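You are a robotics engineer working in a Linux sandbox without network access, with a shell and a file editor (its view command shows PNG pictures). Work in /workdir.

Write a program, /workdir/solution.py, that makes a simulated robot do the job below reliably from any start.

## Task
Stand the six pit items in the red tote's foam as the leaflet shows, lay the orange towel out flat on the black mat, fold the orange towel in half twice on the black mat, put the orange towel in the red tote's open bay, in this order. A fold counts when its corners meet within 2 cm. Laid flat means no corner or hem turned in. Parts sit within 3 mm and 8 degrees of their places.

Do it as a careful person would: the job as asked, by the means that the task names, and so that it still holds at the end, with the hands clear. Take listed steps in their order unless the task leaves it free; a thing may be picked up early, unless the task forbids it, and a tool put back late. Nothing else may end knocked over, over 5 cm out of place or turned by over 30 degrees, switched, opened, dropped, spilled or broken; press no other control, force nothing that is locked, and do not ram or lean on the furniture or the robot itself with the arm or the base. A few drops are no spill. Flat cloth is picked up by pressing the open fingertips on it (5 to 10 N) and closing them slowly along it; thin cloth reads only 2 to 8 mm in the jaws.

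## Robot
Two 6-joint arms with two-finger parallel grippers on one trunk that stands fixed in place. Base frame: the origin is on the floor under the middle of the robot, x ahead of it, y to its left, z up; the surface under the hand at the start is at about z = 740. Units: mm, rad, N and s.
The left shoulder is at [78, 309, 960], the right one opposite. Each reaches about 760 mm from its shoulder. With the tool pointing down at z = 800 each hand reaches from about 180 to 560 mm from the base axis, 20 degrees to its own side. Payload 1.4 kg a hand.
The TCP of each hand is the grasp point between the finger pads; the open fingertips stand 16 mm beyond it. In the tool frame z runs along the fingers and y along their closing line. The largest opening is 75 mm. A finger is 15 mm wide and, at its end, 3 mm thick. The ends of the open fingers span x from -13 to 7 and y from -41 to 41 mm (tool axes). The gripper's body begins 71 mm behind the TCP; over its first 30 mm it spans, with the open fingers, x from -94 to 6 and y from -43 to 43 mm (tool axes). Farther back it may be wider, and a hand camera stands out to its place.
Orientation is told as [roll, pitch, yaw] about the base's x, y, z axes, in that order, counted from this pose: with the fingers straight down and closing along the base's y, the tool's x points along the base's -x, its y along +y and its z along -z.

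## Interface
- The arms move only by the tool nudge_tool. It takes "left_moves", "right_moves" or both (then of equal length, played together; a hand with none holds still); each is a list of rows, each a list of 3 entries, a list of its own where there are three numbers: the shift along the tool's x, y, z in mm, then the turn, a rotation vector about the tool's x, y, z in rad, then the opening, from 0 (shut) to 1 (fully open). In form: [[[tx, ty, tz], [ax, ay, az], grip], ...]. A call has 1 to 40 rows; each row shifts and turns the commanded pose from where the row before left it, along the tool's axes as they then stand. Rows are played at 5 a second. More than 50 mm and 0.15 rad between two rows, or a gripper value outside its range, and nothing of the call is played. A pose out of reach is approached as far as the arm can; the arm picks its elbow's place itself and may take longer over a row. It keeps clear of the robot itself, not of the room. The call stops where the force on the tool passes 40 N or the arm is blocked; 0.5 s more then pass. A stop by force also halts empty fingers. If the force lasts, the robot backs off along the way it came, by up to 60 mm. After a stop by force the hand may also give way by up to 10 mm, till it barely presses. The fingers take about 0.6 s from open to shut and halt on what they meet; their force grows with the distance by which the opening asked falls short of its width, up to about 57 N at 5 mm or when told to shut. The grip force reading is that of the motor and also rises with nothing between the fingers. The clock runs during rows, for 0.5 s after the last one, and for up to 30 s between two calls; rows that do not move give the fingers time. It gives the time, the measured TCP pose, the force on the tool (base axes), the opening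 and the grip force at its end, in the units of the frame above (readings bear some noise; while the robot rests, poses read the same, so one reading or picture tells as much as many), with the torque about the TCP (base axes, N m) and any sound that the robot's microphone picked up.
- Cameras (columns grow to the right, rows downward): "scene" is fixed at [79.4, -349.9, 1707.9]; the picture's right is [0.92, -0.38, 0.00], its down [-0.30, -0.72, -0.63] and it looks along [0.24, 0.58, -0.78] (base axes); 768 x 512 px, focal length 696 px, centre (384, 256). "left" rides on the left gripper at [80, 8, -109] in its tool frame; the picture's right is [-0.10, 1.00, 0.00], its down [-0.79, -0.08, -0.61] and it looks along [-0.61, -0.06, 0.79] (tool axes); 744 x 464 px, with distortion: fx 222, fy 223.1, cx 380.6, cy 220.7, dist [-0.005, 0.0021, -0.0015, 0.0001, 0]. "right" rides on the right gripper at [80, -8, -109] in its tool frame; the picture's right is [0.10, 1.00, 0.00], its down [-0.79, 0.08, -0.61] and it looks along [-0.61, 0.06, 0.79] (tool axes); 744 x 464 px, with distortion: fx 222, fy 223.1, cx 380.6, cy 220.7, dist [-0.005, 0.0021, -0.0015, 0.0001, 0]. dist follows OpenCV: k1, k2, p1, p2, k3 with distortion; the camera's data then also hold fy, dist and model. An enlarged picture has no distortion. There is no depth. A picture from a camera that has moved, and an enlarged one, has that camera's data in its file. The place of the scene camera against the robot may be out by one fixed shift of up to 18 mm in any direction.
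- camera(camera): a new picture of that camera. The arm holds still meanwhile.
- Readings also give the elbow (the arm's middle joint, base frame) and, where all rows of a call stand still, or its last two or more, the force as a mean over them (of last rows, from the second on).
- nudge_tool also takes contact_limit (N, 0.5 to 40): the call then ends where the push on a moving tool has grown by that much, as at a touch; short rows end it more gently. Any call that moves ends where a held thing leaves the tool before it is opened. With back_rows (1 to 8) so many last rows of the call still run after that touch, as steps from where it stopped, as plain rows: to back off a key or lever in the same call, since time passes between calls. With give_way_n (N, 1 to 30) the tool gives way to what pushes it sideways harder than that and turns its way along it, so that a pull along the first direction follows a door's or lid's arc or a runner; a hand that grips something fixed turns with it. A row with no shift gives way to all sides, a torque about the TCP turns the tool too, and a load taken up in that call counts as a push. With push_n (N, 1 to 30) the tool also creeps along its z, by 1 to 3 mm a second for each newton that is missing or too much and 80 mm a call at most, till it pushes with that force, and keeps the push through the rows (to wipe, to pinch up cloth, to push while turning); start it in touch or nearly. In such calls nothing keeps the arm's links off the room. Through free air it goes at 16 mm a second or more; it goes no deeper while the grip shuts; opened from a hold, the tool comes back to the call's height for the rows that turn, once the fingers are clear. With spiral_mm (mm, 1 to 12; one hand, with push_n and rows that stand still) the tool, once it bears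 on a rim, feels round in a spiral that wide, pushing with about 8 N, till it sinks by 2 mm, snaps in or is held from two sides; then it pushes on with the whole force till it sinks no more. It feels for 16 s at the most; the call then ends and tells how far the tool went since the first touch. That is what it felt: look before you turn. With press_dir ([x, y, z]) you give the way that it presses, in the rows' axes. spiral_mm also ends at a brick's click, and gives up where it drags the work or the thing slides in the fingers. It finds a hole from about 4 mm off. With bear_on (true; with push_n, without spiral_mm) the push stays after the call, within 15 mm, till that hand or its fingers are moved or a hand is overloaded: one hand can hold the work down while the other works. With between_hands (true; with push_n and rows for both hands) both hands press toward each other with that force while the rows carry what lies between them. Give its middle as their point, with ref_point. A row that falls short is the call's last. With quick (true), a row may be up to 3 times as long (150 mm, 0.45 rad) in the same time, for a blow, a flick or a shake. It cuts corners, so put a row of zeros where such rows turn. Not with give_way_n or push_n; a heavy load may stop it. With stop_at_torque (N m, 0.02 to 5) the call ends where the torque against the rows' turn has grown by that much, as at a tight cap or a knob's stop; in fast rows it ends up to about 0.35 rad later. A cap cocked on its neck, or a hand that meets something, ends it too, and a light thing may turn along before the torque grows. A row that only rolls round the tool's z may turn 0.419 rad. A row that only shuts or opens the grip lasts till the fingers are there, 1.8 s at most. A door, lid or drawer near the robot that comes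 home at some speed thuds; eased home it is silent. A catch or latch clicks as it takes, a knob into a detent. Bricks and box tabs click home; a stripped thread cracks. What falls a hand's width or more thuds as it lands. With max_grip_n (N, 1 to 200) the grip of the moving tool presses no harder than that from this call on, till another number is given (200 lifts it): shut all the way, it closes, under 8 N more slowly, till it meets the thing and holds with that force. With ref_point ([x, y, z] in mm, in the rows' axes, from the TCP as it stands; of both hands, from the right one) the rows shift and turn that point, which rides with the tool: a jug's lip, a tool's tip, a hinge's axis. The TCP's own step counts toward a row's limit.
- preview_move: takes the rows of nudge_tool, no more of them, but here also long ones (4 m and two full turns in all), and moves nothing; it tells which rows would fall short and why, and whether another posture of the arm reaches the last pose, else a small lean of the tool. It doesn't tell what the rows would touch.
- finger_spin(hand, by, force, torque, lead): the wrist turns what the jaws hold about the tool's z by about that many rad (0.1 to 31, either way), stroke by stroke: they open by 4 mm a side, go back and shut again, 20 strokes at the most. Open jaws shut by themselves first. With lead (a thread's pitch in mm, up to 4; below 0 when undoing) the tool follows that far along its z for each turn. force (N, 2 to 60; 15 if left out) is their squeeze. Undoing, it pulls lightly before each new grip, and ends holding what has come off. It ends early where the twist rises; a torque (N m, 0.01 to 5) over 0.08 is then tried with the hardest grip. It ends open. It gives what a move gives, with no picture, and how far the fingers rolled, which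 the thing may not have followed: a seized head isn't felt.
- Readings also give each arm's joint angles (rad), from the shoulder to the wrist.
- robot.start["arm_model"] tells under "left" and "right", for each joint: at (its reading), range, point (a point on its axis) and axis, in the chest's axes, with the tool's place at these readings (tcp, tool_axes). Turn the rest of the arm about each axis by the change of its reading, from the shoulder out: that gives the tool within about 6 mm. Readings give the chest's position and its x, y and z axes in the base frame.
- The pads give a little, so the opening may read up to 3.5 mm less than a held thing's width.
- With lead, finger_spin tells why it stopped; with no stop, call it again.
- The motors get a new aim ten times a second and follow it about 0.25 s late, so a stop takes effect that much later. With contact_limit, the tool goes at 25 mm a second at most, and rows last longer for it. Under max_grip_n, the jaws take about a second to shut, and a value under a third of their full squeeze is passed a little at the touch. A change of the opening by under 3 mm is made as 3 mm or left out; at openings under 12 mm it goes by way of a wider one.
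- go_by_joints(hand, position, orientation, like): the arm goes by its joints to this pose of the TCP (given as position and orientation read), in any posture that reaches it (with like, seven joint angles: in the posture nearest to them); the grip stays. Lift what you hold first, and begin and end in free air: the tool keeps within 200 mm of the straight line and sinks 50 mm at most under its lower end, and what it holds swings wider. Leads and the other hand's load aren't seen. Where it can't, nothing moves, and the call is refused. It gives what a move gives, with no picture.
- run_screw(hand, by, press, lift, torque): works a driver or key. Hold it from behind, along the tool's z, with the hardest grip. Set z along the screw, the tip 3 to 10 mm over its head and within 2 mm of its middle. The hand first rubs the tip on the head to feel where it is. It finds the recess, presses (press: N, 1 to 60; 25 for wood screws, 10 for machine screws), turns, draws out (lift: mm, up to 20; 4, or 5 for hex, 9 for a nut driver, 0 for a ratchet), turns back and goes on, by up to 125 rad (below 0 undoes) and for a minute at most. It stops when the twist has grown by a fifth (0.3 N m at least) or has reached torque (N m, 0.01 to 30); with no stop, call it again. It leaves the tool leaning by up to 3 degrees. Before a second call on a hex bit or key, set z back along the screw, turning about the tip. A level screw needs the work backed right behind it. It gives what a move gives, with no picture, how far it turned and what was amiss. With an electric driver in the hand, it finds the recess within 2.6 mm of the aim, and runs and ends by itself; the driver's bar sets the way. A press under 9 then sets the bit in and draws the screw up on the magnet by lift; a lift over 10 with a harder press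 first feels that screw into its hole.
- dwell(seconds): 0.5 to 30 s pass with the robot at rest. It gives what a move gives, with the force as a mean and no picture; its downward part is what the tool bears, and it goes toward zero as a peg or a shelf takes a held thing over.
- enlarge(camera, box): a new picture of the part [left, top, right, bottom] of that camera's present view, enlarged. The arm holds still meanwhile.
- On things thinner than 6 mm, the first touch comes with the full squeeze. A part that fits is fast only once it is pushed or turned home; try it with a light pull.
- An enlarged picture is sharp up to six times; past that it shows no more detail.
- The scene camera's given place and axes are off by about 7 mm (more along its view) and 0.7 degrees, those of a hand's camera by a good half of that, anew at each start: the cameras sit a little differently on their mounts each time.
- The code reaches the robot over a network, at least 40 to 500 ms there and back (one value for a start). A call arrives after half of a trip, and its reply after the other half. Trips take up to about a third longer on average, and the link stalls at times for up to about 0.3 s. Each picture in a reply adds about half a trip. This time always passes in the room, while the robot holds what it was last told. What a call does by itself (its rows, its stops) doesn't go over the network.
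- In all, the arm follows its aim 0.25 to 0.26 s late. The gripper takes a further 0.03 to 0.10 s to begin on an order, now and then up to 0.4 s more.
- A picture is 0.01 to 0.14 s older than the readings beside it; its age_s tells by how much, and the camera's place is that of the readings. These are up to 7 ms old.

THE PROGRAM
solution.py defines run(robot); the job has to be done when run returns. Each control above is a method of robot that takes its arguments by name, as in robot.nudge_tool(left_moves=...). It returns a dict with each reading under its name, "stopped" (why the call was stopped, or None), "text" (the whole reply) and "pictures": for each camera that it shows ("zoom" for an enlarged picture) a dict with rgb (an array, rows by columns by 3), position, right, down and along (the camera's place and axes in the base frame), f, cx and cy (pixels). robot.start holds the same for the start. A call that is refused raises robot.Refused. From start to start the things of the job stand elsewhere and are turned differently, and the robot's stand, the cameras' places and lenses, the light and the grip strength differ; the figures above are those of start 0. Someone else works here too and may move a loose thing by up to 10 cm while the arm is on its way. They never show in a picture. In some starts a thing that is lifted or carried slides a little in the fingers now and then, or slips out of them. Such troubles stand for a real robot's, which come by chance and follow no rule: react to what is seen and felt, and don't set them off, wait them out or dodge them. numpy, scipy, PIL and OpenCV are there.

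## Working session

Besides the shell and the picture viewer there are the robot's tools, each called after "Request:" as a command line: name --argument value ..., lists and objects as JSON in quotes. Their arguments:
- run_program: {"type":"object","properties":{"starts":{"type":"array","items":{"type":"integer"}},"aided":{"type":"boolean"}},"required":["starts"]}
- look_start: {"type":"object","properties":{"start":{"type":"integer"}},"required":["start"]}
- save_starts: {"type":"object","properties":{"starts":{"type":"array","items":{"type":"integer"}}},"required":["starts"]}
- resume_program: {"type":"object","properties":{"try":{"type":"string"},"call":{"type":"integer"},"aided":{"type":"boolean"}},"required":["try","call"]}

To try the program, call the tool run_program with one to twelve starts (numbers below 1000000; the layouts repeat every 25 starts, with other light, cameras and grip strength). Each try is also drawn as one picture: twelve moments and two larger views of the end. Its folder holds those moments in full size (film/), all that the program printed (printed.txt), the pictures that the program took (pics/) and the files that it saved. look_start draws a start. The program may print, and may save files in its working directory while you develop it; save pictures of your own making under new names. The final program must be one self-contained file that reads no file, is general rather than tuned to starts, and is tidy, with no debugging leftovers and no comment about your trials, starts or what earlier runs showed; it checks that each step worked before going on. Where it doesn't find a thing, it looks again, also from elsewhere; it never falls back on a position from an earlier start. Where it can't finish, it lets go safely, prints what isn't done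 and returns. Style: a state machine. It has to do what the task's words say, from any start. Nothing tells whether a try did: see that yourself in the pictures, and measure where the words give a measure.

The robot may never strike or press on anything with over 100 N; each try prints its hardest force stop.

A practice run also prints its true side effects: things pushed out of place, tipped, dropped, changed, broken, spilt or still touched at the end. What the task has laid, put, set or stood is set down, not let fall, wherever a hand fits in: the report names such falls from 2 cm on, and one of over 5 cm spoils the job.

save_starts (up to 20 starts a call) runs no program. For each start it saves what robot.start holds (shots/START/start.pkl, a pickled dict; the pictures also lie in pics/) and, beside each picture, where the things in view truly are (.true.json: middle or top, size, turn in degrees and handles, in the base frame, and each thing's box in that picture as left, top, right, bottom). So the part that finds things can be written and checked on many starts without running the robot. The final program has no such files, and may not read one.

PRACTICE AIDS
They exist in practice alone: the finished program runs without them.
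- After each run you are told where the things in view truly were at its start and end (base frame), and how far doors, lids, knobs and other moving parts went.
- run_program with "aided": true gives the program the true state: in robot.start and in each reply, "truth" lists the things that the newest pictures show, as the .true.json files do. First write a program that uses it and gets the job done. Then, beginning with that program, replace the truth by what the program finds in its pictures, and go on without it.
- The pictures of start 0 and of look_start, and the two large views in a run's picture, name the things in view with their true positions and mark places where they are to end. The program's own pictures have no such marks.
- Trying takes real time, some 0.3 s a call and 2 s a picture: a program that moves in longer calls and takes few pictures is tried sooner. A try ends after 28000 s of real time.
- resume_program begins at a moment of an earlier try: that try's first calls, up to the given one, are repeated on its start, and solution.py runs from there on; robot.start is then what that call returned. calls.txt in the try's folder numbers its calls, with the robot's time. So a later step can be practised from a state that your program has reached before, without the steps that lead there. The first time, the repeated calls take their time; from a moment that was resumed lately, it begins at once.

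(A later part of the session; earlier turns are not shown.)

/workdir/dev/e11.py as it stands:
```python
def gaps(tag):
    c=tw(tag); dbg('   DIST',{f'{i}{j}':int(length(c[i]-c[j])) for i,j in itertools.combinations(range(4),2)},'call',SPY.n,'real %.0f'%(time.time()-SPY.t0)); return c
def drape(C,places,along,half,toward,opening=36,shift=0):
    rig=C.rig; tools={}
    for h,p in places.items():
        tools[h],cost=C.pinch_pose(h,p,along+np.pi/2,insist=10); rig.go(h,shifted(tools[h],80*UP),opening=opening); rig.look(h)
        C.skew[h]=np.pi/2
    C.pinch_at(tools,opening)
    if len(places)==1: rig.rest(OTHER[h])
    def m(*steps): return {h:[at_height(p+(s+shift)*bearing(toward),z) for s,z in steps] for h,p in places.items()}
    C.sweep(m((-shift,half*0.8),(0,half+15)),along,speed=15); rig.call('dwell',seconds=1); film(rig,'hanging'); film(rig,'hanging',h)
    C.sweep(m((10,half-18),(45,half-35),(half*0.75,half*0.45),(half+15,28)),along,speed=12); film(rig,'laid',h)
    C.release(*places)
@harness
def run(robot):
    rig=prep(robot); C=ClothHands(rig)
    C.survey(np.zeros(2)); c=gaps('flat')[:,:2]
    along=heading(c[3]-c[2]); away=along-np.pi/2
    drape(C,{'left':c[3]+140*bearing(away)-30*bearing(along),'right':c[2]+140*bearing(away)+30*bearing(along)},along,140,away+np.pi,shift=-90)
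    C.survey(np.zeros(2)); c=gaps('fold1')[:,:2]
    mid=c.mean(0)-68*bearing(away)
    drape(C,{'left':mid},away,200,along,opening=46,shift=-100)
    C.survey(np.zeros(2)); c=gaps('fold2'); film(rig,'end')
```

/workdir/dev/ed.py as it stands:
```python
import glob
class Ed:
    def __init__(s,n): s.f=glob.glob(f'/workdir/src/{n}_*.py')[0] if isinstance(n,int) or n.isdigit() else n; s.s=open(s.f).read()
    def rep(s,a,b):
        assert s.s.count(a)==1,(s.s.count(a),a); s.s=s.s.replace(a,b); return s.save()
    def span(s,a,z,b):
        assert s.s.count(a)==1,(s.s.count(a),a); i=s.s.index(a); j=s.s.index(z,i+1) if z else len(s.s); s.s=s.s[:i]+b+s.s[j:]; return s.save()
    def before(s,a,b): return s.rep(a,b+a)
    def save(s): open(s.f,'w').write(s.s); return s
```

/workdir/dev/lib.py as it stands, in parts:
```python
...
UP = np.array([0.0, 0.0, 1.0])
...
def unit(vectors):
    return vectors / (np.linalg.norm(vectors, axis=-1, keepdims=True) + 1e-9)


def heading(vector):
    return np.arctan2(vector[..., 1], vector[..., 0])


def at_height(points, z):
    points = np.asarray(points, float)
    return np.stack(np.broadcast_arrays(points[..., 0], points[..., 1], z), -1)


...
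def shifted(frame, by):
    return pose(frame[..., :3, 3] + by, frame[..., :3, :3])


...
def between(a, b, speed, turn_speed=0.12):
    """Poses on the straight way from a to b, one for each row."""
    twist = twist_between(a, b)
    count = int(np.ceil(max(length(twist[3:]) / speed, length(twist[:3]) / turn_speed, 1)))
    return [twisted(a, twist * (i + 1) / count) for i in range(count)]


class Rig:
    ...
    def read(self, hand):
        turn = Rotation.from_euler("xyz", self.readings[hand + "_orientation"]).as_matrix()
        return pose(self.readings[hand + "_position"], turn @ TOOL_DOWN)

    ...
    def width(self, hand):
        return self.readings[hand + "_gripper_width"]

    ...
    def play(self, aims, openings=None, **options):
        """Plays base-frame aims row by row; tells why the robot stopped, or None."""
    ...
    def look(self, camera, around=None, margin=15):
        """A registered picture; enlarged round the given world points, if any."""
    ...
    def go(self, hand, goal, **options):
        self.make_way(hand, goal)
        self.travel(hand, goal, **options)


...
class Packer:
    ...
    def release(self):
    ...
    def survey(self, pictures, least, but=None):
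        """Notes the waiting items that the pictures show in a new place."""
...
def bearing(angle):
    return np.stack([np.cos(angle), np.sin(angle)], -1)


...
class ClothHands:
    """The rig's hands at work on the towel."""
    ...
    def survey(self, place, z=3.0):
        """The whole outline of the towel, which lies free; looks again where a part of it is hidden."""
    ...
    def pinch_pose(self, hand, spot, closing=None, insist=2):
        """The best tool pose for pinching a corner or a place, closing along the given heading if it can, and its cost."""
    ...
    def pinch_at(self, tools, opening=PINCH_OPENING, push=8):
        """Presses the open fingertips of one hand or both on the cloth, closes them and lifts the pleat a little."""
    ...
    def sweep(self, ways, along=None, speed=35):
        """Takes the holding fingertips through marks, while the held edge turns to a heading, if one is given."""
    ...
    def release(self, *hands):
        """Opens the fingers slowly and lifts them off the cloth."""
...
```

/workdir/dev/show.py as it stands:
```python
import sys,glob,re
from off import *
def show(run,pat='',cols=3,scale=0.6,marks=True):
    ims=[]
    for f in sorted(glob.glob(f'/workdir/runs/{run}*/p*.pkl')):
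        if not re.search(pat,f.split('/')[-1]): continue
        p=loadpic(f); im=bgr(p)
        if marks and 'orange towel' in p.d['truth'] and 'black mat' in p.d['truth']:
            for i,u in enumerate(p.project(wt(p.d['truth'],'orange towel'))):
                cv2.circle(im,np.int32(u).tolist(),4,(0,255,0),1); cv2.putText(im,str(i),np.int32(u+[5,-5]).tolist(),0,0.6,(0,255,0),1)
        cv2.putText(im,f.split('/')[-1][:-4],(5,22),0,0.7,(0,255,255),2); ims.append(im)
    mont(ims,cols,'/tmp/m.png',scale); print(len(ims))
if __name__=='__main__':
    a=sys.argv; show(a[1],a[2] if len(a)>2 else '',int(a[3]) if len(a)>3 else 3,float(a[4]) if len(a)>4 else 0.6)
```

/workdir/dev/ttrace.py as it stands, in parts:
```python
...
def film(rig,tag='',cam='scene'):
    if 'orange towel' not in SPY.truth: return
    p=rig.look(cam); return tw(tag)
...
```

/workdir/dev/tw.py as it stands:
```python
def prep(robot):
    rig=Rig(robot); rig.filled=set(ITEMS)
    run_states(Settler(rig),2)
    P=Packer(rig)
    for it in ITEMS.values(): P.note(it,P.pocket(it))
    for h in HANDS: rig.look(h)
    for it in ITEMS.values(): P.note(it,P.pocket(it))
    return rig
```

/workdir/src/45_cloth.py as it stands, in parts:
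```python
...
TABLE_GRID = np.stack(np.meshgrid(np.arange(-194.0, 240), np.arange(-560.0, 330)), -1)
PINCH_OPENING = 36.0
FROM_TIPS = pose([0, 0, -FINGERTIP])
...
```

View /tmp/m.png

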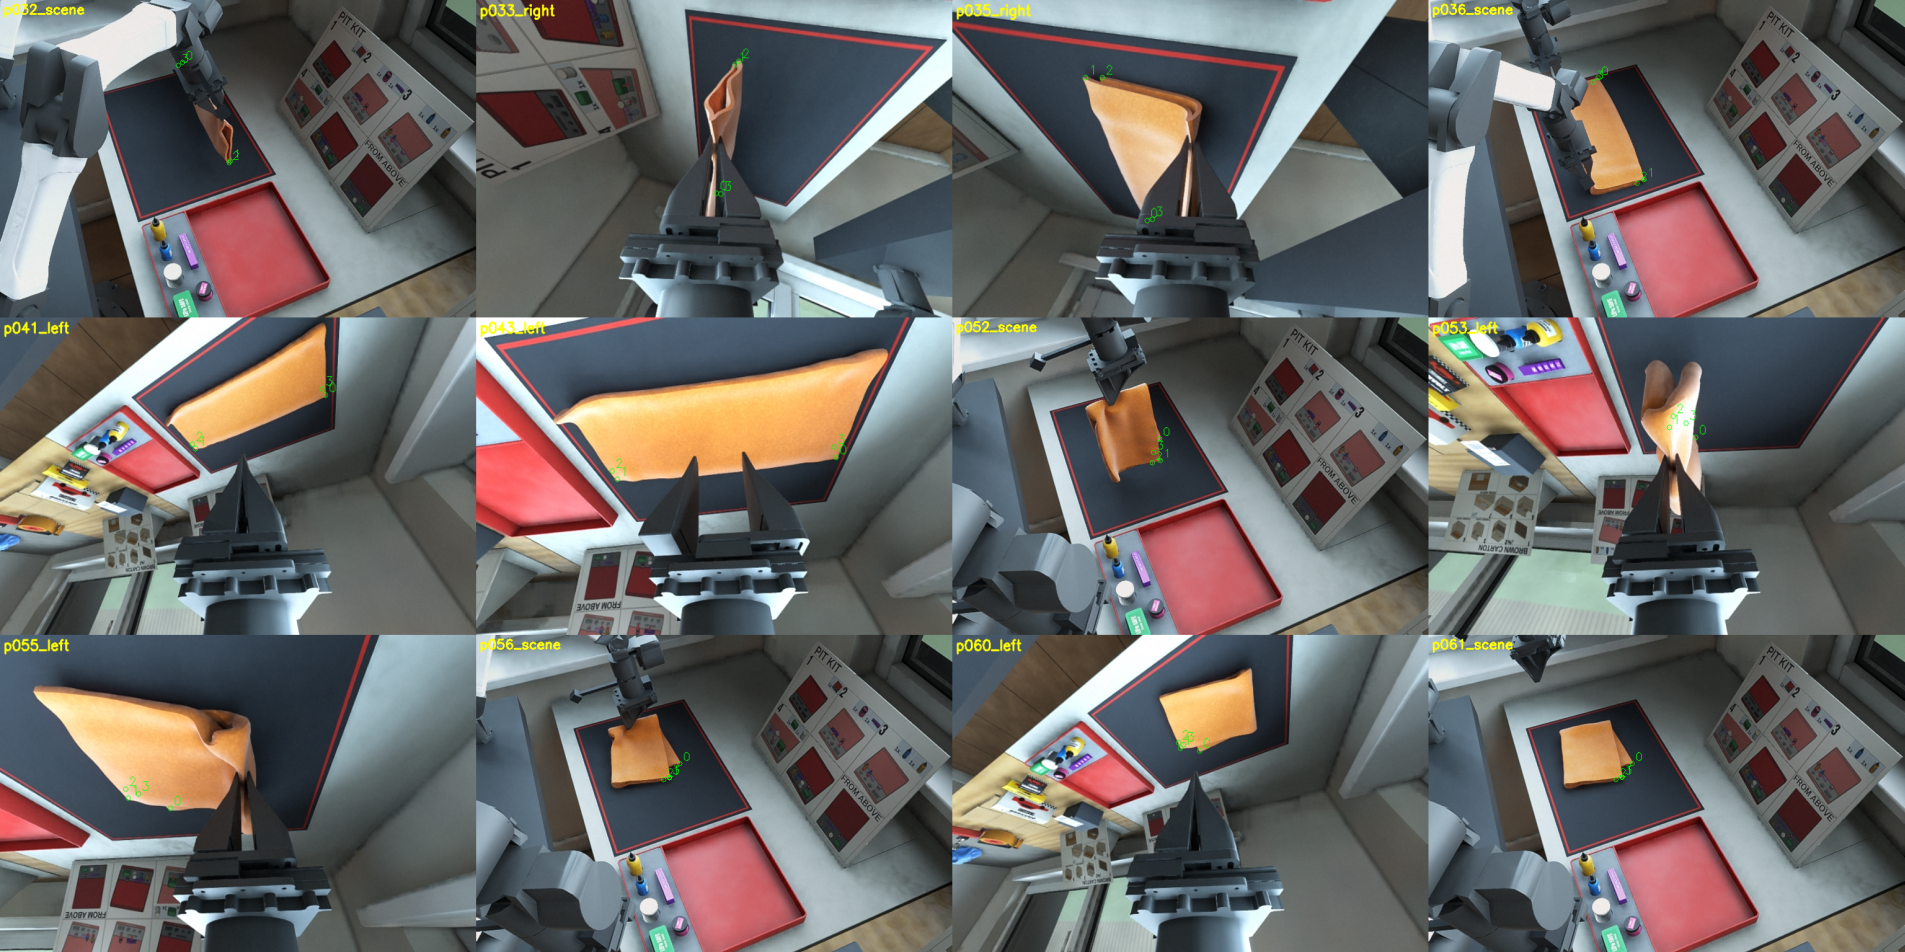

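```bash
cd /workdir/dev
python3 - <<'E'
s=open('e11.py').read()
open('fx.py','w').write(s[:s.index('@harness')]+'''
def classic(C,h,closing,opening,mv=(3,0),st=(2,1),inset=15,side=62,zend=35):
    rig=C.rig; c=gaps('before')[:,:2]
    def ends(c):
        a,b=c[list(mv)].mean(0),c[list(st)].mean(0); d=unit(b-a); n=np.array([-d[1],d[0]]); return a,b,d,n*-np.sign(n[0])
    a,b,d,n=ends(c)
    p0=a+side*n+inset*d
    tool,cost=C.pinch_pose(h,p0,heading(d)+closing,insist=10); rig.go(h,shifted(tool,80*UP),opening=opening); rig.look(h)
    C.skew[h]=closing; C.pinch_at({h:tool},opening)
    p1=b+side*n-inset*d
    C.sweep({h:[at_height(p0+s*(p1-p0),z) for s,z in ((0.1,80),(0.3,150),(0.55,170),(0.75,125))]},heading(d),speed=15)
    film(rig,'midway',h); c=film(rig,'midway')[:,:2]
    p1=c[list(st)].mean(0)+side*n-inset*d
    C.sweep({h:[at_height(p1-15*d,zend+20),at_height(p1,zend)]},heading(d),speed=12); film(rig,'laid',h)
    C.release(h); C.survey(np.zeros(2)); gaps('fold2'); film(rig,'end')
''')
open('e11.py','w').write('''
@harness
def run(robot):
    rig=prep(robot); C=ClothHands(rig)
    C.survey(np.zeros(2)); c=gaps('flat')[:,:2]
    along=heading(c[3]-c[2]); away=along-np.pi/2
    drape(C,{'left':c[3]+148*bearing(away)-30*bearing(along),'right':c[2]+148*bearing(away)+30*bearing(along)},along,140,away+np.pi,shift=-90)
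    C.survey(np.zeros(2)); c=gaps('fold1')[:,:2]
    classic(C,'left',np.pi/2,40)
''')
E
python3 build.py tw.py ttrace.py fx.py e11.py
```

```text
(no output)
```

Request:
resume_program --try "028_start2" --call 372 --aided true

```text
start 2: the program ran to its end; ended at 843 s after 27 calls; force stops 0; side effects: pit towel is still touched; picture: runs/031_start2/film.png
truly, at the start (base frame, mm): yellow oil bottle middle [331.0, 49.0, 781.0], turned -98.0 degrees; blue cleaner bottle middle [533.0, 77.0, 778.0], turned 140.0 degrees; clear wheel tube middle [435.0, 94.0, 766.0], turned -50.0 degrees; green battery tin middle [536.0, 157.0, 759.0], turned -40.0 degrees; purple step gauge middle [372.0, 60.0, 756.0], turned -88.0 degrees; pink grease pot middle [284.0, -58.0, 759.0], turned 54.0 degrees; orange towel middle [460.0, 268.0, 768.0], its own corners [[373.0, 310.0, 745.0], [477.0, 198.0, 745.0], [396.0, 250.0, 769.0], [551.0, 367.0, 746.0]], 22% lying open; black mat top [435.0, 160.0, 742.0], turned -90.0 degrees; red tote's open bay top [471.0, -230.0, 744.0], turned -90.0 degrees; red tote middle [425.0, -230.0, 754.0], turned -90.0 degrees
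truly, at the end (base frame, mm): yellow oil bottle middle [303.0, -137.0, 793.0], turned -127.0 degrees; blue cleaner bottle middle [303.0, -187.0, 790.0], turned 108.0 degrees; clear wheel tube middle [302.0, -241.0, 778.0], turned -66.0 degrees; green battery tin middle [303.0, -307.0, 771.0], turned 90.0 degrees; purple step gauge middle [345.0, -194.0, 768.0], turned -90.0 degrees; pink grease pot middle [344.0, -288.0, 771.0], turned 54.0 degrees; orange towel middle [408.0, 165.0, 746.0], its own corners [[526.0, 365.0, 747.0], [544.0, -32.0, 745.0], [276.0, -33.0, 745.0], [289.0, 365.0, 745.0]], 97% lying open; red tote's open bay top [469.0, -229.0, 744.0], turned -90.0 degrees; red tote middle [423.0, -229.0, 754.0], turned -90.0 degrees; pit kit leaflet middle [797.0, -78.0, 873.0], turned -89.0 degrees
)
    ~~~~~~~~~~~~~~~~^^
  File "solution.py", line 1924, in check_holds
    raise StepFailed(f"the {hand} hand does not hold the towel")
<run_path>.StepFailed: the right hand does not hold the towel
real 73 s
```

```bash
cd /workdir/dev; ./T 031 | grep -v "TOWEL \["| tail -n +9; python3 show.py 031_start2 'p0[4-9]' 4 0.62
```

```text
Traceback (most recent call last):
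 File "solution.py",line 2247,in run
 try: fn(SPY)
 File "solution.py",line 2332,in run
 drape(C,{'left':c[3]+148*bearing(away)-30*bearing(along),'right':c[2]+148*bearing(away)+30*bearing(along)},along,140,away+np.pi,shift=-90)
 File "solution.py",line 2303,in drape
 C.pinch_at(tools,opening)
 File "solution.py",line 2275,in g
 r=f(self,*a,**k)
 File "solution.py",line 1919,in pinch_at
 self.check_holds()
 File "solution.py",line 1924,in check_holds
 raise StepFailed(f"the {hand} hand does not hold the towel")
<run_path>.StepFailed: the right hand does not hold the towelTraceback (most recent call last):
  File "/workdir/dev/show.py", line 14, in <module>
    a=sys.argv; show(a[1],a[2] if len(a)>2 else '',int(a[3]) if len(a)>3 else 3,float(a[4]) if len(a)>4 else 0.6)
                ~~~~^^^^^^^^^^^^^^^^^^^^^^^^^^^^^^^^^^^^^^^^^^^^^^^^^^^^^^^^^^^^^^^^^^^^^^^^^^^^^^^^^^^^^^^^^^^^^
  File "/workdir/dev/show.py", line 12, in show
    mont(ims,cols,'/tmp/m.png',scale); print(len(ims))
    ~~~~^^^^^^^^^^^^^^^^^^^^^^^^^^^^^
  File "/workdir/dev/mont.py", line 3, in mont
    h,w=ims[0].shape[:2]
        ~~~^^^
IndexError: list index out of range
```

View /tmp/m.png

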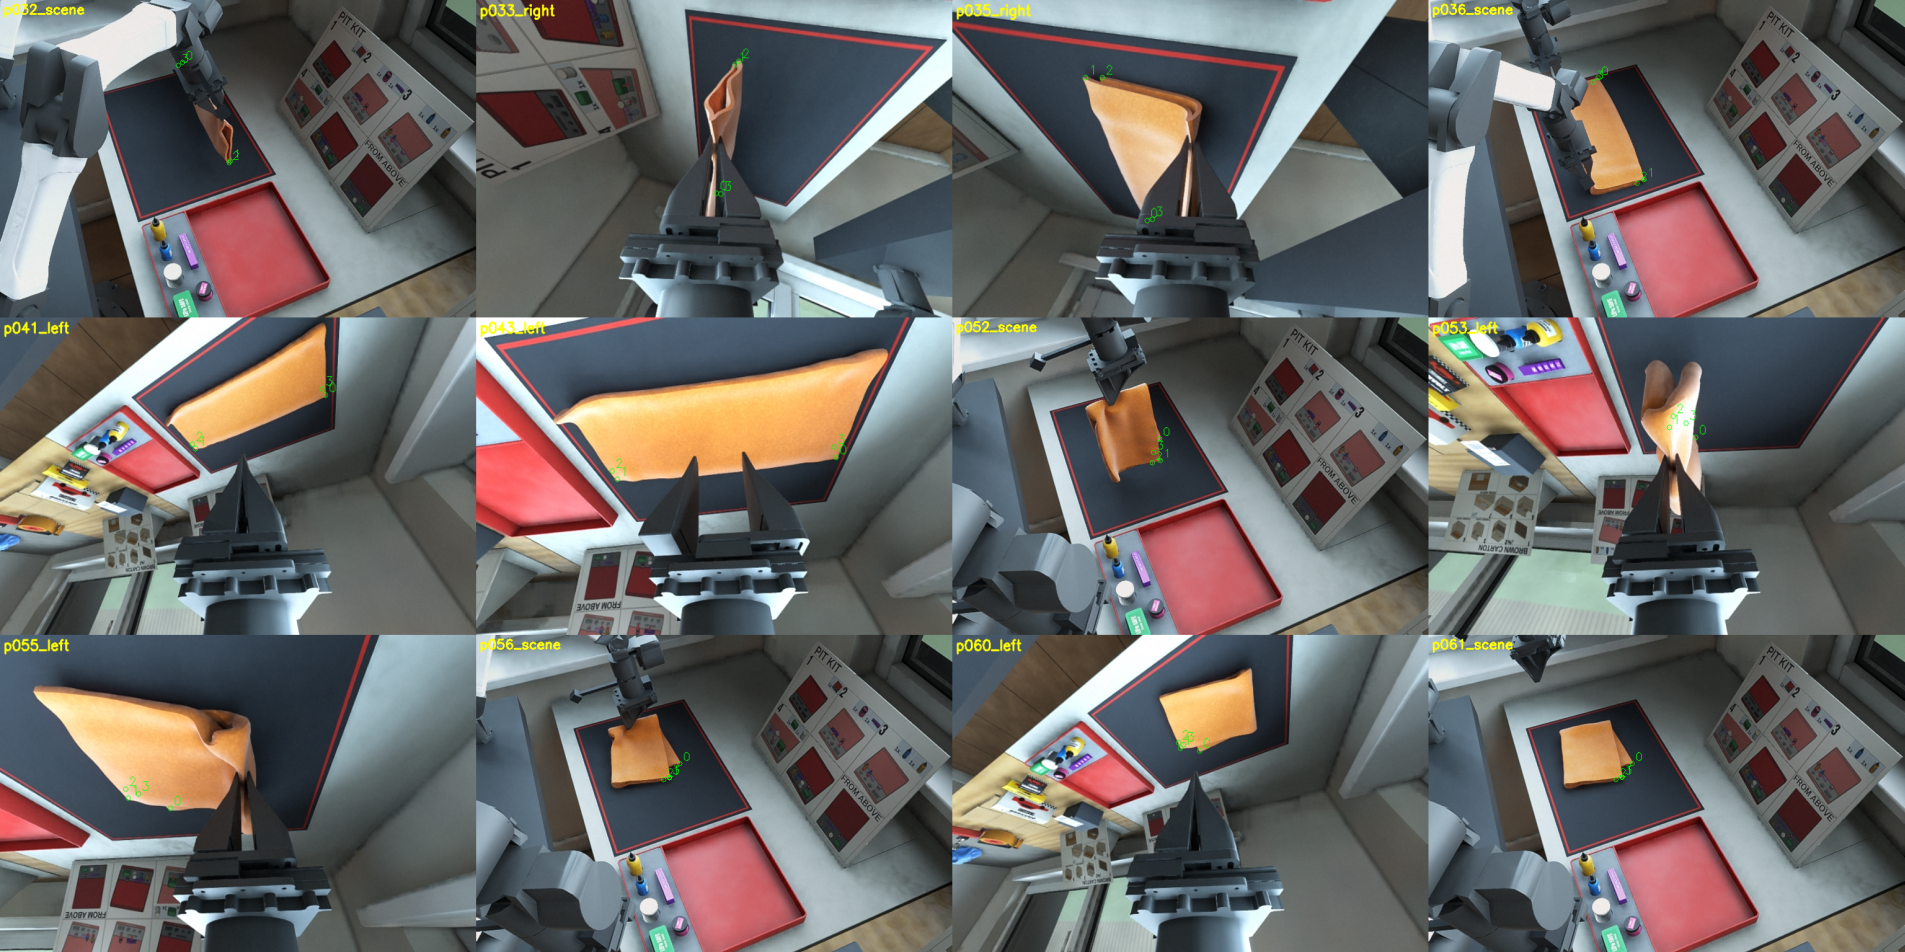

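```bash
cd /workdir/dev; grep "^  \[\(1[89]\|2[0-9]\)\]" ../runs/031_start2/log.txt | cut -c1-420; echo;  grep "^  \[\(2[0-9]\)\]" ../runs/030_start2/log.txt | cut -c1-420
```

```text
  [18] nudge_tool lx2 p[430.8, 329.9, 801.2] F[-2.3, -1.6, 2.7] w36.1 g0.2  t=825.8 real=1.0  
  [19] nudge_tool lx3 p[426.8, 333.4, 787.1] F[1.0, -0.4, 1.0] w36.1 g0.2  t=827.5 real=0.9  
  [20] nudge_tool lx7 p[424.7, 333.4, 761.1] F[-2.2, -1.4, 5.5] w36.1 g0.0 contact_limit=12 t=830.0 real=2.9  
  [21] nudge_tool rx1 p[410.8, -7.6, 799.0] F[5.7, 5.4, -1.2] w35.4 g0.0  t=831.4 real=2.9  
  [22] nudge_tool rx3 p[417.8, -11.0, 793.7] F[0.0, 0.2, -0.2] w35.4 g0.1  t=833.0 real=3.5  
  [23] nudge_tool rx2 p[415.0, -13.1, 785.3] F[-1.7, -1.4, 0.8] w35.4 g0.1  t=834.5 real=3.0  
  [24] nudge_tool rx7 p[417.2, -11.0, 762.3] F[-0.2, -0.3, 4.3] w35.4 g0.0 contact_limit=12 t=836.9 real=5.0  
  [25] nudge_tool lx11 p[426.2, 331.3, 763.0] F[0.1, 0.4, 0.9] w22.7 g0.4 rx11 p[415.0, -11.5, 763.9] F[-2.9, -2.2, 1.6] w24.2 g0.1 push_n=8 press_dir=[0.0017725774156075022, 0.0031950264208087838, 0.9999933243654456] max_grip_n=200 t=839.7 real=6.8 stopped in row 5 (left hand): the held thing left the tool; the commanded pose is now the measured one ['stopped in row 5 (left hand): the held thing left the tool; the c
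  [26] nudge_tool lx1 p[426.7, 331.2, 762.3] F[0.4, -0.5, 2.1] w2.2 g51.9 rx1 p[416.3, -10.5, 763.0] F[1.9, 1.2, 2.1] w0.0 g40.2  t=841.6 real=5.8  
  [27] nudge_tool lx3 p[420.7, 330.0, 799.6] F[-0.7, 0.2, -2.0] w2.2 g52.5 rx3 p[415.0, -13.5, 798.7] F[2.6, 3.1, -1.5] w0.0 g39.7  t=843.2 real=4.3  

  [20] nudge_tool lx2 p[417.6, 334.6, 787.3] F[0.2, -0.6, 1.2] w36.1 g0.0  t=829.9 real=1.0  
  [21] nudge_tool lx7 p[418.2, 334.3, 761.2] F[-1.6, 0.1, 5.3] w36.1 g0.1 contact_limit=12 t=832.3 real=2.7  
  [22] nudge_tool rx1 p[404.3, -6.7, 802.4] F[2.6, 2.8, 0.2] w35.4 g0.1  t=833.6 real=2.0  
  [23] nudge_tool rx3 p[407.8, -9.7, 791.0] F[-0.3, 0.7, 1.4] w35.4 g0.0  t=835.3 real=3.4  
  [24] nudge_tool rx2 p[406.4, -13.4, 781.2] F[1.4, 1.4, 0.1] w35.4 g0.0  t=836.8 real=4.2  
  [25] nudge_tool rx2 p[407.8, -13.0, 783.3] F[-1.0, -0.2, -0.5] w35.4 g0.0  t=838.2 real=3.6  
  [26] nudge_tool rx7 p[410.0, -11.2, 762.4] F[0.6, 0.8, 4.2] w35.4 g0.0 contact_limit=12 t=840.6 real=7.2  
  [27] nudge_tool lx11 p[423.8, 331.3, 762.4] F[3.2, 1.5, 1.7] w3.5 g25.5 rx11 p[410.7, -11.3, 765.3] F[1.6, 2.4, 0.4] w5.3 g5.8 push_n=8 press_dir=[0.0014342099332260631, 0.0004206380659340267, 0.999998882552116] max_grip_n=200 t=844.5 real=12.2 stopped in row 10 (right hand): the held thing left the tool; the commanded pose is now the measured one ['stopped in row 10 (right hand): the held thing left the tool; the 
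  [28] nudge_tool lx1 p[424.1, 330.9, 762.4] F[-0.7, 0.1, 2.1] w4.4 g6.6 rx1 p[411.2, -10.5, 764.9] F[0.0, 0.9, 0.9] w5.1 g7.8  t=850.6 real=15.7  
  [29] nudge_tool lx3 p[418.8, 329.7, 799.0] F[-0.5, 0.5, -2.7] w4.4 g6.4 rx3 p[410.1, -12.4, 798.5] F[-1.9, -1.4, -1.3] w5.1 g7.4  t=852.3 real=5.0  
```

```bash
cd /workdir/dev; cat > e_.py <<'E'
from ed import Ed
e=Ed(45)
e.span("        if rig.play({hand: [shifted(rig.aim[hand], -0.2","        rig.play({hand: between(rig.aim[hand], shifted(rig.aim[hand], 45",'''        for _ in range(4):
            shares = np.r_[1, np.linspace(1, 0, 2 + int(max(map(rig.width, tools)) / 5))]
            if not rig.play({hand: shifted(rig.aim[hand], -0.2 * np.arange(1, len(shares) + 1)[:, None] * UP) for hand in tools},
                            {hand: shares * rig.width(hand) * (rig.width(hand) > 12) for hand in tools},
                            push_n=push, press_dir=down.tolist(), max_grip_n=200):
                break
''')
E
python3 e_.py; grep -n "def shifted" -A6 ../src/10_arm.py; python3 build.py tw.py ttrace.py fx.py e11.py
```

```text
79:def shifted(frame, by):
80-    return pose(frame[..., :3, 3] + by, frame[..., :3, :3])
81-
82-
83-def twisted(frame, twist):
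84-    """The frame turned about its own origin by twist[:3] and shifted by twist[3:6]."""
85-    return pose(frame[:3, 3] + twist[3:6], from_rotvec(twist[:3]) @ frame[:3, :3])
```

Request:
resume_program --try "028_start2" --call 372 --aided true

```text
start 2: the program ran to its end; ended at 848 s after 28 calls; force stops 0; side effects: none; picture: runs/032_start2/film.png
truly, at the start (base frame, mm): yellow oil bottle middle [331.0, 49.0, 781.0], turned -98.0 degrees; blue cleaner bottle middle [533.0, 77.0, 778.0], turned 140.0 degrees; clear wheel tube middle [435.0, 94.0, 766.0], turned -50.0 degrees; green battery tin middle [536.0, 157.0, 759.0], turned -40.0 degrees; purple step gauge middle [372.0, 60.0, 756.0], turned -88.0 degrees; pink grease pot middle [284.0, -58.0, 759.0], turned 54.0 degrees; orange towel middle [460.0, 268.0, 768.0], its own corners [[373.0, 310.0, 745.0], [477.0, 198.0, 745.0], [396.0, 250.0, 769.0], [551.0, 367.0, 746.0]], 22% lying open; black mat top [435.0, 160.0, 742.0], turned -90.0 degrees; red tote's open bay top [471.0, -230.0, 744.0], turned -90.0 degrees; red tote middle [425.0, -230.0, 754.0], turned -90.0 degrees
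truly, at the end (base frame, mm): yellow oil bottle middle [303.0, -137.0, 793.0], turned -127.0 degrees; blue cleaner bottle middle [303.0, -187.0, 790.0], turned 108.0 degrees; clear wheel tube middle [302.0, -241.0, 778.0], turned -66.0 degrees; green battery tin middle [303.0, -307.0, 771.0], turned 90.0 degrees; purple step gauge middle [345.0, -194.0, 768.0], turned -90.0 degrees; pink grease pot middle [344.0, -288.0, 771.0], turned 54.0 degrees; orange towel middle [412.0, 165.0, 745.0], its own corners [[550.0, 359.0, 748.0], [530.0, -35.0, 745.0], [281.0, -32.0, 745.0], [295.0, 366.0, 745.0]], 96% lying open; red tote's open bay top [469.0, -229.0, 744.0], turned -90.0 degrees; red tote middle [423.0, -229.0, 754.0], turned -90.0 degrees; pit kit leaflet middle [797.0, -78.0, 873.0], turned -89.0 degrees
()
    ~~~~~~~~~~~~~~~~^^
  File "solution.py", line 1926, in check_holds
    raise StepFailed(f"the {hand} hand does not hold the towel")
<run_path>.StepFailed: the left hand does not hold the towel
real 76 s
```

```bash
cd /workdir/dev; ./T 032 | grep -v "TOWEL \["| tail -n +9; python3 show.py 032_start2 'p0[4-9]' 4 0.62
```

```text
Traceback (most recent call last):
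 File "solution.py",line 2249,in run
 try: fn(SPY)
 File "solution.py",line 2334,in run
 drape(C,{'left':c[3]+148*bearing(away)-30*bearing(along),'right':c[2]+148*bearing(away)+30*bearing(along)},along,140,away+np.pi,shift=-90)
 File "solution.py",line 2305,in drape
 C.pinch_at(tools,opening)
 File "solution.py",line 2277,in g
 r=f(self,*a,**k)
 File "solution.py",line 1921,in pinch_at
 self.check_holds()
 File "solution.py",line 1926,in check_holds
 raise StepFailed(f"the {hand} hand does not hold the towel")
<run_path>.StepFailed: the left hand does not hold the towelTraceback (most recent call last):
  File "/workdir/dev/show.py", line 14, in <module>
    a=sys.argv; show(a[1],a[2] if len(a)>2 else '',int(a[3]) if len(a)>3 else 3,float(a[4]) if len(a)>4 else 0.6)
                ~~~~^^^^^^^^^^^^^^^^^^^^^^^^^^^^^^^^^^^^^^^^^^^^^^^^^^^^^^^^^^^^^^^^^^^^^^^^^^^^^^^^^^^^^^^^^^^^^
  File "/workdir/dev/show.py", line 12, in show
    mont(ims,cols,'/tmp/m.png',scale); print(len(ims))
    ~~~~^^^^^^^^^^^^^^^^^^^^^^^^^^^^^
  File "/workdir/dev/mont.py", line 3, in mont
    h,w=ims[0].shape[:2]
        ~~~^^^
IndexError: list index out of range
```

```bash
cd /workdir/dev; grep "^  \[\(2[4-9]\)\]" ../runs/032_start2/log.txt | cut -c1-520; echo; grep -h push_n ../runs/02[89]*/log.txt | sed 's/press_dir=[^]]*\]//' | cut -c1-220
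```

```text
  [24] nudge_tool rx2 p[415.6, -12.7, 784.4] F[-2.2, 0.6, 0.1] w35.4 g0.0  t=836.0 real=2.5  
  [25] nudge_tool rx7 p[416.8, -10.8, 762.3] F[-3.3, -2.2, 3.1] w35.4 g0.1 contact_limit=12 t=838.5 real=5.5  
  [26] nudge_tool lx10 p[432.2, 330.3, 763.7] F[0.5, 0.1, 1.5] w4.2 g0.0 rx10 p[416.7, -10.5, 764.0] F[-2.1, -2.2, 1.1] w0.0 g0.1 push_n=8 press_dir=[0.004950493095621229, 0.0028835718068298656, 0.9999835881811984] max_grip_n=200 t=842.6 real=11.6 stopped in row 9 (left hand): the held thing left the tool; the commanded pose is now the measured one ['stopped in row 9 (left hand): the held thing left the tool; the commanded pose is now the measured one']
  [27] nudge_tool lx3 p[432.9, 330.1, 760.0] F[-2.7, 0.0, 10.0] w0.0 g39.7 rx3 p[418.7, -9.7, 761.2] F[-1.8, -0.8, 8.5] w0.0 g40.2 push_n=8 press_dir=[0.004950493095621229, 0.0028835718068298656, 0.9999835881811984] max_grip_n=200 t=846.4 real=7.1  
  [28] nudge_tool lx3 p[426.0, 329.8, 780.1] F[0.3, -0.3, -1.9] w0.0 g39.8 rx3 p[414.0, -14.2, 770.0] F[5.1, 4.5, -1.7] w0.0 g39.8  t=848.0 real=2.6  

  [18] nudge_tool rx11 p[474.3, 198.6, 763.4] F[-1.9, -2.7, 7.8] w4.0 g52.0 push_n=8  max_grip_n=200 t=486.5 real=18.1  
  [26] nudge_tool lx11 p[545.7, 341.9, 760.3] F[-2.7, -0.6, 9.3] w3.7 g52.0 push_n=8  max_grip_n=200 t=504.4 real=19.5  
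  [50] nudge_tool rx11 p[509.4, -12.5, 758.5] F[-0.4, -1.1, 9.7] w4.4 g52.0 push_n=8  max_grip_n=200 t=569.7 real=9.8  
  [57] nudge_tool lx11 p[405.3, 252.4, 759.7] F[0.1, -0.2, 10.4] w3.7 g51.7 push_n=8  max_grip_n=200 t=586.1 real=15.3  
  [80] nudge_tool rx11 p[385.8, 5.2, 764.2] F[-1.4, -0.6, 9.8] w6.4 g18.8 push_n=8  max_grip_n=200 t=653.0 real=35.3  
  [90] nudge_tool lx11 p[371.8, 322.3, 760.1] F[-1.3, -1.0, 9.8] w4.2 g52.2 push_n=8  max_grip_n=200 t=678.6 real=23.8  
  [111] nudge_tool rx11 p[546.8, -13.9, 756.3] F[-1.7, -0.8, 10.8] w4.8 g16.7 push_n=8  max_grip_n=200 t=735.3 real=23.5  
  [119] nudge_tool lx11 p[572.2, 296.1, 760.8] F[-2.0, -0.5, 9.8] w3.7 g52.2 push_n=8  max_grip_n=200 t=752.1 real=9.5  
  [14] nudge_tool lx11 p[290.1, 319.8, 761.3] F[-0.6, -0.1, 11.4] w7.0 g35.3 push_n=8  max_grip_n=200 t=820.2 real=10.1  
  [22] nudge_tool lx11 p[288.1, 321.0, 761.0] F[-1.2, -0.4, 7.2] w59.2 g0.0 push_n=4  t=837.8 real=8.8  
  [34] nudge_tool rx11 p[271.0, 17.8, 766.7] F[1.1, 1.5, 0.4] w16.5 g0.4 push_n=8  max_grip_n=200 t=860.1 real=7.6 stopped in row 6 (right hand): the held thing left the tool; the commanded pose is now the measured one [
  [55] nudge_tool lx11 p[282.5, 338.1, 761.1] F[-1.1, -0.7, 10.1] w4.2 g45.8 push_n=8  max_grip_n=200 t=896.8 real=8.3  
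  [63] nudge_tool lx11 p[281.6, 339.7, 761.0] F[-1.7, -0.4, 7.0] w42.9 g0.0 push_n=4  t=913.7 real=6.6  
```

```bash
cd /workdir/dev; sed -i 's/^PINCH_OPENING = 36.0/PINCH_OPENING = 52.0/' ../src/45_cloth.py; sed -i 's/opening=36/opening=52/' fx.py; sed -i 's/np.pi\/2,40)/np.pi\/2,56)/' e11.py; python3 build.py tw.py ttrace.py fx.py e11.py
```

```text
(no output)
```

Request:
resume_program --try "028_start2" --call 372 --aided true

```text
start 2: the program ran to its end; ended at 941 s after 60 calls; force stops 0; side effects: none; picture: runs/033_start2/film.png
truly, at the start (base frame, mm): yellow oil bottle middle [331.0, 49.0, 781.0], turned -98.0 degrees; blue cleaner bottle middle [533.0, 77.0, 778.0], turned 140.0 degrees; clear wheel tube middle [435.0, 94.0, 766.0], turned -50.0 degrees; green battery tin middle [536.0, 157.0, 759.0], turned -40.0 degrees; purple step gauge middle [372.0, 60.0, 756.0], turned -88.0 degrees; pink grease pot middle [284.0, -58.0, 759.0], turned 54.0 degrees; orange towel middle [460.0, 268.0, 768.0], its own corners [[373.0, 310.0, 745.0], [477.0, 198.0, 745.0], [396.0, 250.0, 769.0], [551.0, 367.0, 746.0]], 22% lying open; black mat top [435.0, 160.0, 742.0], turned -90.0 degrees; red tote's open bay top [471.0, -230.0, 744.0], turned -90.0 degrees; red tote middle [425.0, -230.0, 754.0], turned -90.0 degrees
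truly, at the end (base frame, mm): yellow oil bottle middle [303.0, -137.0, 793.0], turned -127.0 degrees; blue cleaner bottle middle [303.0, -187.0, 790.0], turned 108.0 degrees; clear wheel tube middle [302.0, -241.0, 778.0], turned -66.0 degrees; green battery tin middle [303.0, -307.0, 771.0], turned 90.0 degrees; purple step gauge middle [345.0, -194.0, 768.0], turned -90.0 degrees; pink grease pot middle [344.0, -288.0, 771.0], turned 54.0 degrees; orange towel middle [404.0, 32.0, 759.0], its own corners [[430.0, -1.0, 790.0], [472.0, -36.0, 745.0], [450.0, -47.0, 745.0], [424.0, 20.0, 770.0]], 23% lying open; black mat top [435.0, 160.0, 742.0], turned -90.0 degrees; red tote's open bay top [469.0, -229.0, 744.0], turned -90.0 degrees; black motor box middle [340.0, -470.0, 758.0], turned 7.0 degrees; yellow wheel box middle [348.0, -545.0, 755.0], turned -4.0 degrees; red tote middle [423.0, -229.0, 754.0], turned -90.0 degrees; shipping label middle [508.0, -505.0, 815.0], turned -90.0 degrees; white shell box middle [395.0, -630.0, 774.0], turned 0.0 degrees; label feeder middle [546.0, -505.0, 777.0], turned -90.0 degrees
real 306 s
```

```bash
cd /workdir/dev; ./T 033 | grep -v "TOWEL \["| tail -n +9; python3 show.py 033_start2 'p0[4-9]' 4 0.62
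```

```text
 PINCH left [ -9 173] closing 179.0 lean -0.0 width 3.7 tips [-12 171 18]
 PINCH right [ -16 -166] closing 179.0 lean -0.0 width 3.7 tips [ -15 -168 9]
 swept l [ 81 171 155] [ 78 172 163] lean 6 w3.7 r [ 74 -168 155] [ 66 -166 150] lean 21 w3.7
TOWEL hanging [[86,206,65],[75,-186,32],[70,-194,32],[80,202,26]] 0.12
TOWEL hanging [[87,206,65],[75,-186,32],[69,-194,32],[81,202,26]] 0.13
 swept l [-74 174 28] [-73 174 30] lean 6 w3.7 r [ -81 -165 28] [ -80 -163 33] lean 12 w3.5
TOWEL laid [[27,200,11],[36,-197,3],[14,-207,3],[50,190,3]] 0.48
TOWEL before release [[27,200,11],[36,-197,3],[14,-207,3],[50,190,3]] 0.49
 swept l [-74 175 128] [-73 176 128] lean 6 w47.7 r [ -84 -170 129] [ -82 -168 141] lean 7 w47.5
 SPREAD area 0.49 open 0 (-80,-201 a94 b2) (-96,-215 a46 b9) (-70,210 a70 b9) (51,182 a131 b0) (37,-195 a122 b0)
TOWEL fold1 [[27,200,11],[37,-196,3],[15,-207,3],[50,190,3]] 0.51
 DIST {'01': 396,'02': 407,'03': 26,'12': 24,'13': 386,'23': 398} call 39 real 170
TOWEL before [[27,200,11],[37,-196,3],[15,-207,3],[50,190,3]] 0.51
 DIST {'01': 396,'02': 407,'03': 26,'12': 24,'13': 386,'23': 398} call 39 real 170
 PINCH left [-24 182] closing 178.0 lean -0.0 width 5.9 tips [-16 178 26]
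 swept l [-33 -93 125] [-29 -90 129] lean 1 w5.7
TOWEL midway [[-4,-71,104],[37,-196,3],[15,-207,3],[-19,-93,64]] 0.23
TOWEL midway [[-3,-72,104],[37,-196,3],[15,-207,3],[-19,-93,64]] 0.23
 swept l [ -35 -185 35] [ -28 -179 39] lean 1 w5.7
TOWEL laid [[-7,-152,32],[37,-196,3],[15,-207,3],[-19,-138,24]] 0.22
TOWEL before release [[-7,-152,32],[37,-196,3],[15,-207,3],[-19,-138,24]] 0.22
 swept l [ -32 -179 124] [ -32 -177 116] lean 1 w47.7
 SPREAD area 0.26 open 0 (-105,-205 a85 b7) (-92,-38 a100 b2) (61,-47 a107 b4) (34,-277 a59 b10)
TOWEL fold2 [[-5,-161,48],[37,-196,3],[15,-207,3],[-11,-140,28]] 0.23
 DIST {'01': 70,'02': 67,'03': 29,'12': 24,'13': 77,'23': 76} call 59 real 304
TOWEL end [[-5,-161,48],[37,-196,3],[15,-207,3],[-11,-140,28]] 0.23
7
```

```bash
cd /workdir/dev; python3 show.py 033_start2 'p0[3-9]' 4 0.62; grep "^  \[\(2[2-9]\)\]" ../runs/033_start2/log.txt | sed 's/press_dir=[^]]*\]//' | cut -c1-260
```

```text
12
  [22] nudge_tool rx3 p[420.2, -9.1, 796.6] F[-0.1, -0.3, 1.0] w50.6 g0.0  t=832.9 real=2.7  
  [23] nudge_tool rx3 p[415.0, -14.0, 782.3] F[-1.0, -0.8, 0.5] w50.6 g0.0  t=834.6 real=2.5  
  [24] nudge_tool rx2 p[414.7, -13.8, 782.1] F[-3.7, -4.3, -0.3] w50.6 g0.2  t=836.0 real=2.4  
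  [25] nudge_tool rx6 p[416.0, -11.4, 762.4] F[-5.7, -5.3, 3.4] w50.6 g0.4 contact_limit=12 t=838.3 real=3.6  
  [26] nudge_tool lx13 p[437.7, 331.8, 759.7] F[-1.6, 0.0, 11.2] w3.7 g51.9 rx13 p[422.4, -10.3, 760.9] F[-3.5, -3.1, 9.9] w3.7 g51.8 push_n=8  max_grip_n=200 t=849.7 real=30.7  
  [27] nudge_tool lx3 p[422.4, 331.6, 777.0] F[0.1, 0.7, -1.9] w3.7 g52.4 rx3 p[417.4, -14.1, 766.1] F[3.5, 4.2, -2.0] w3.7 g51.8  t=851.4 real=6.0  
  [28] nudge_tool lx15 p[511.9, 331.7, 923.0] F[-4.2, 0.4, -1.5] w3.7 g52.1 rx15 p[495.7, -13.3, 901.9] F[1.3, 0.5, -1.8] w3.7 g51.8  t=855.5 real=14.9  
  [29] dwell seconds=1 t=857.6 real=7.9  
```

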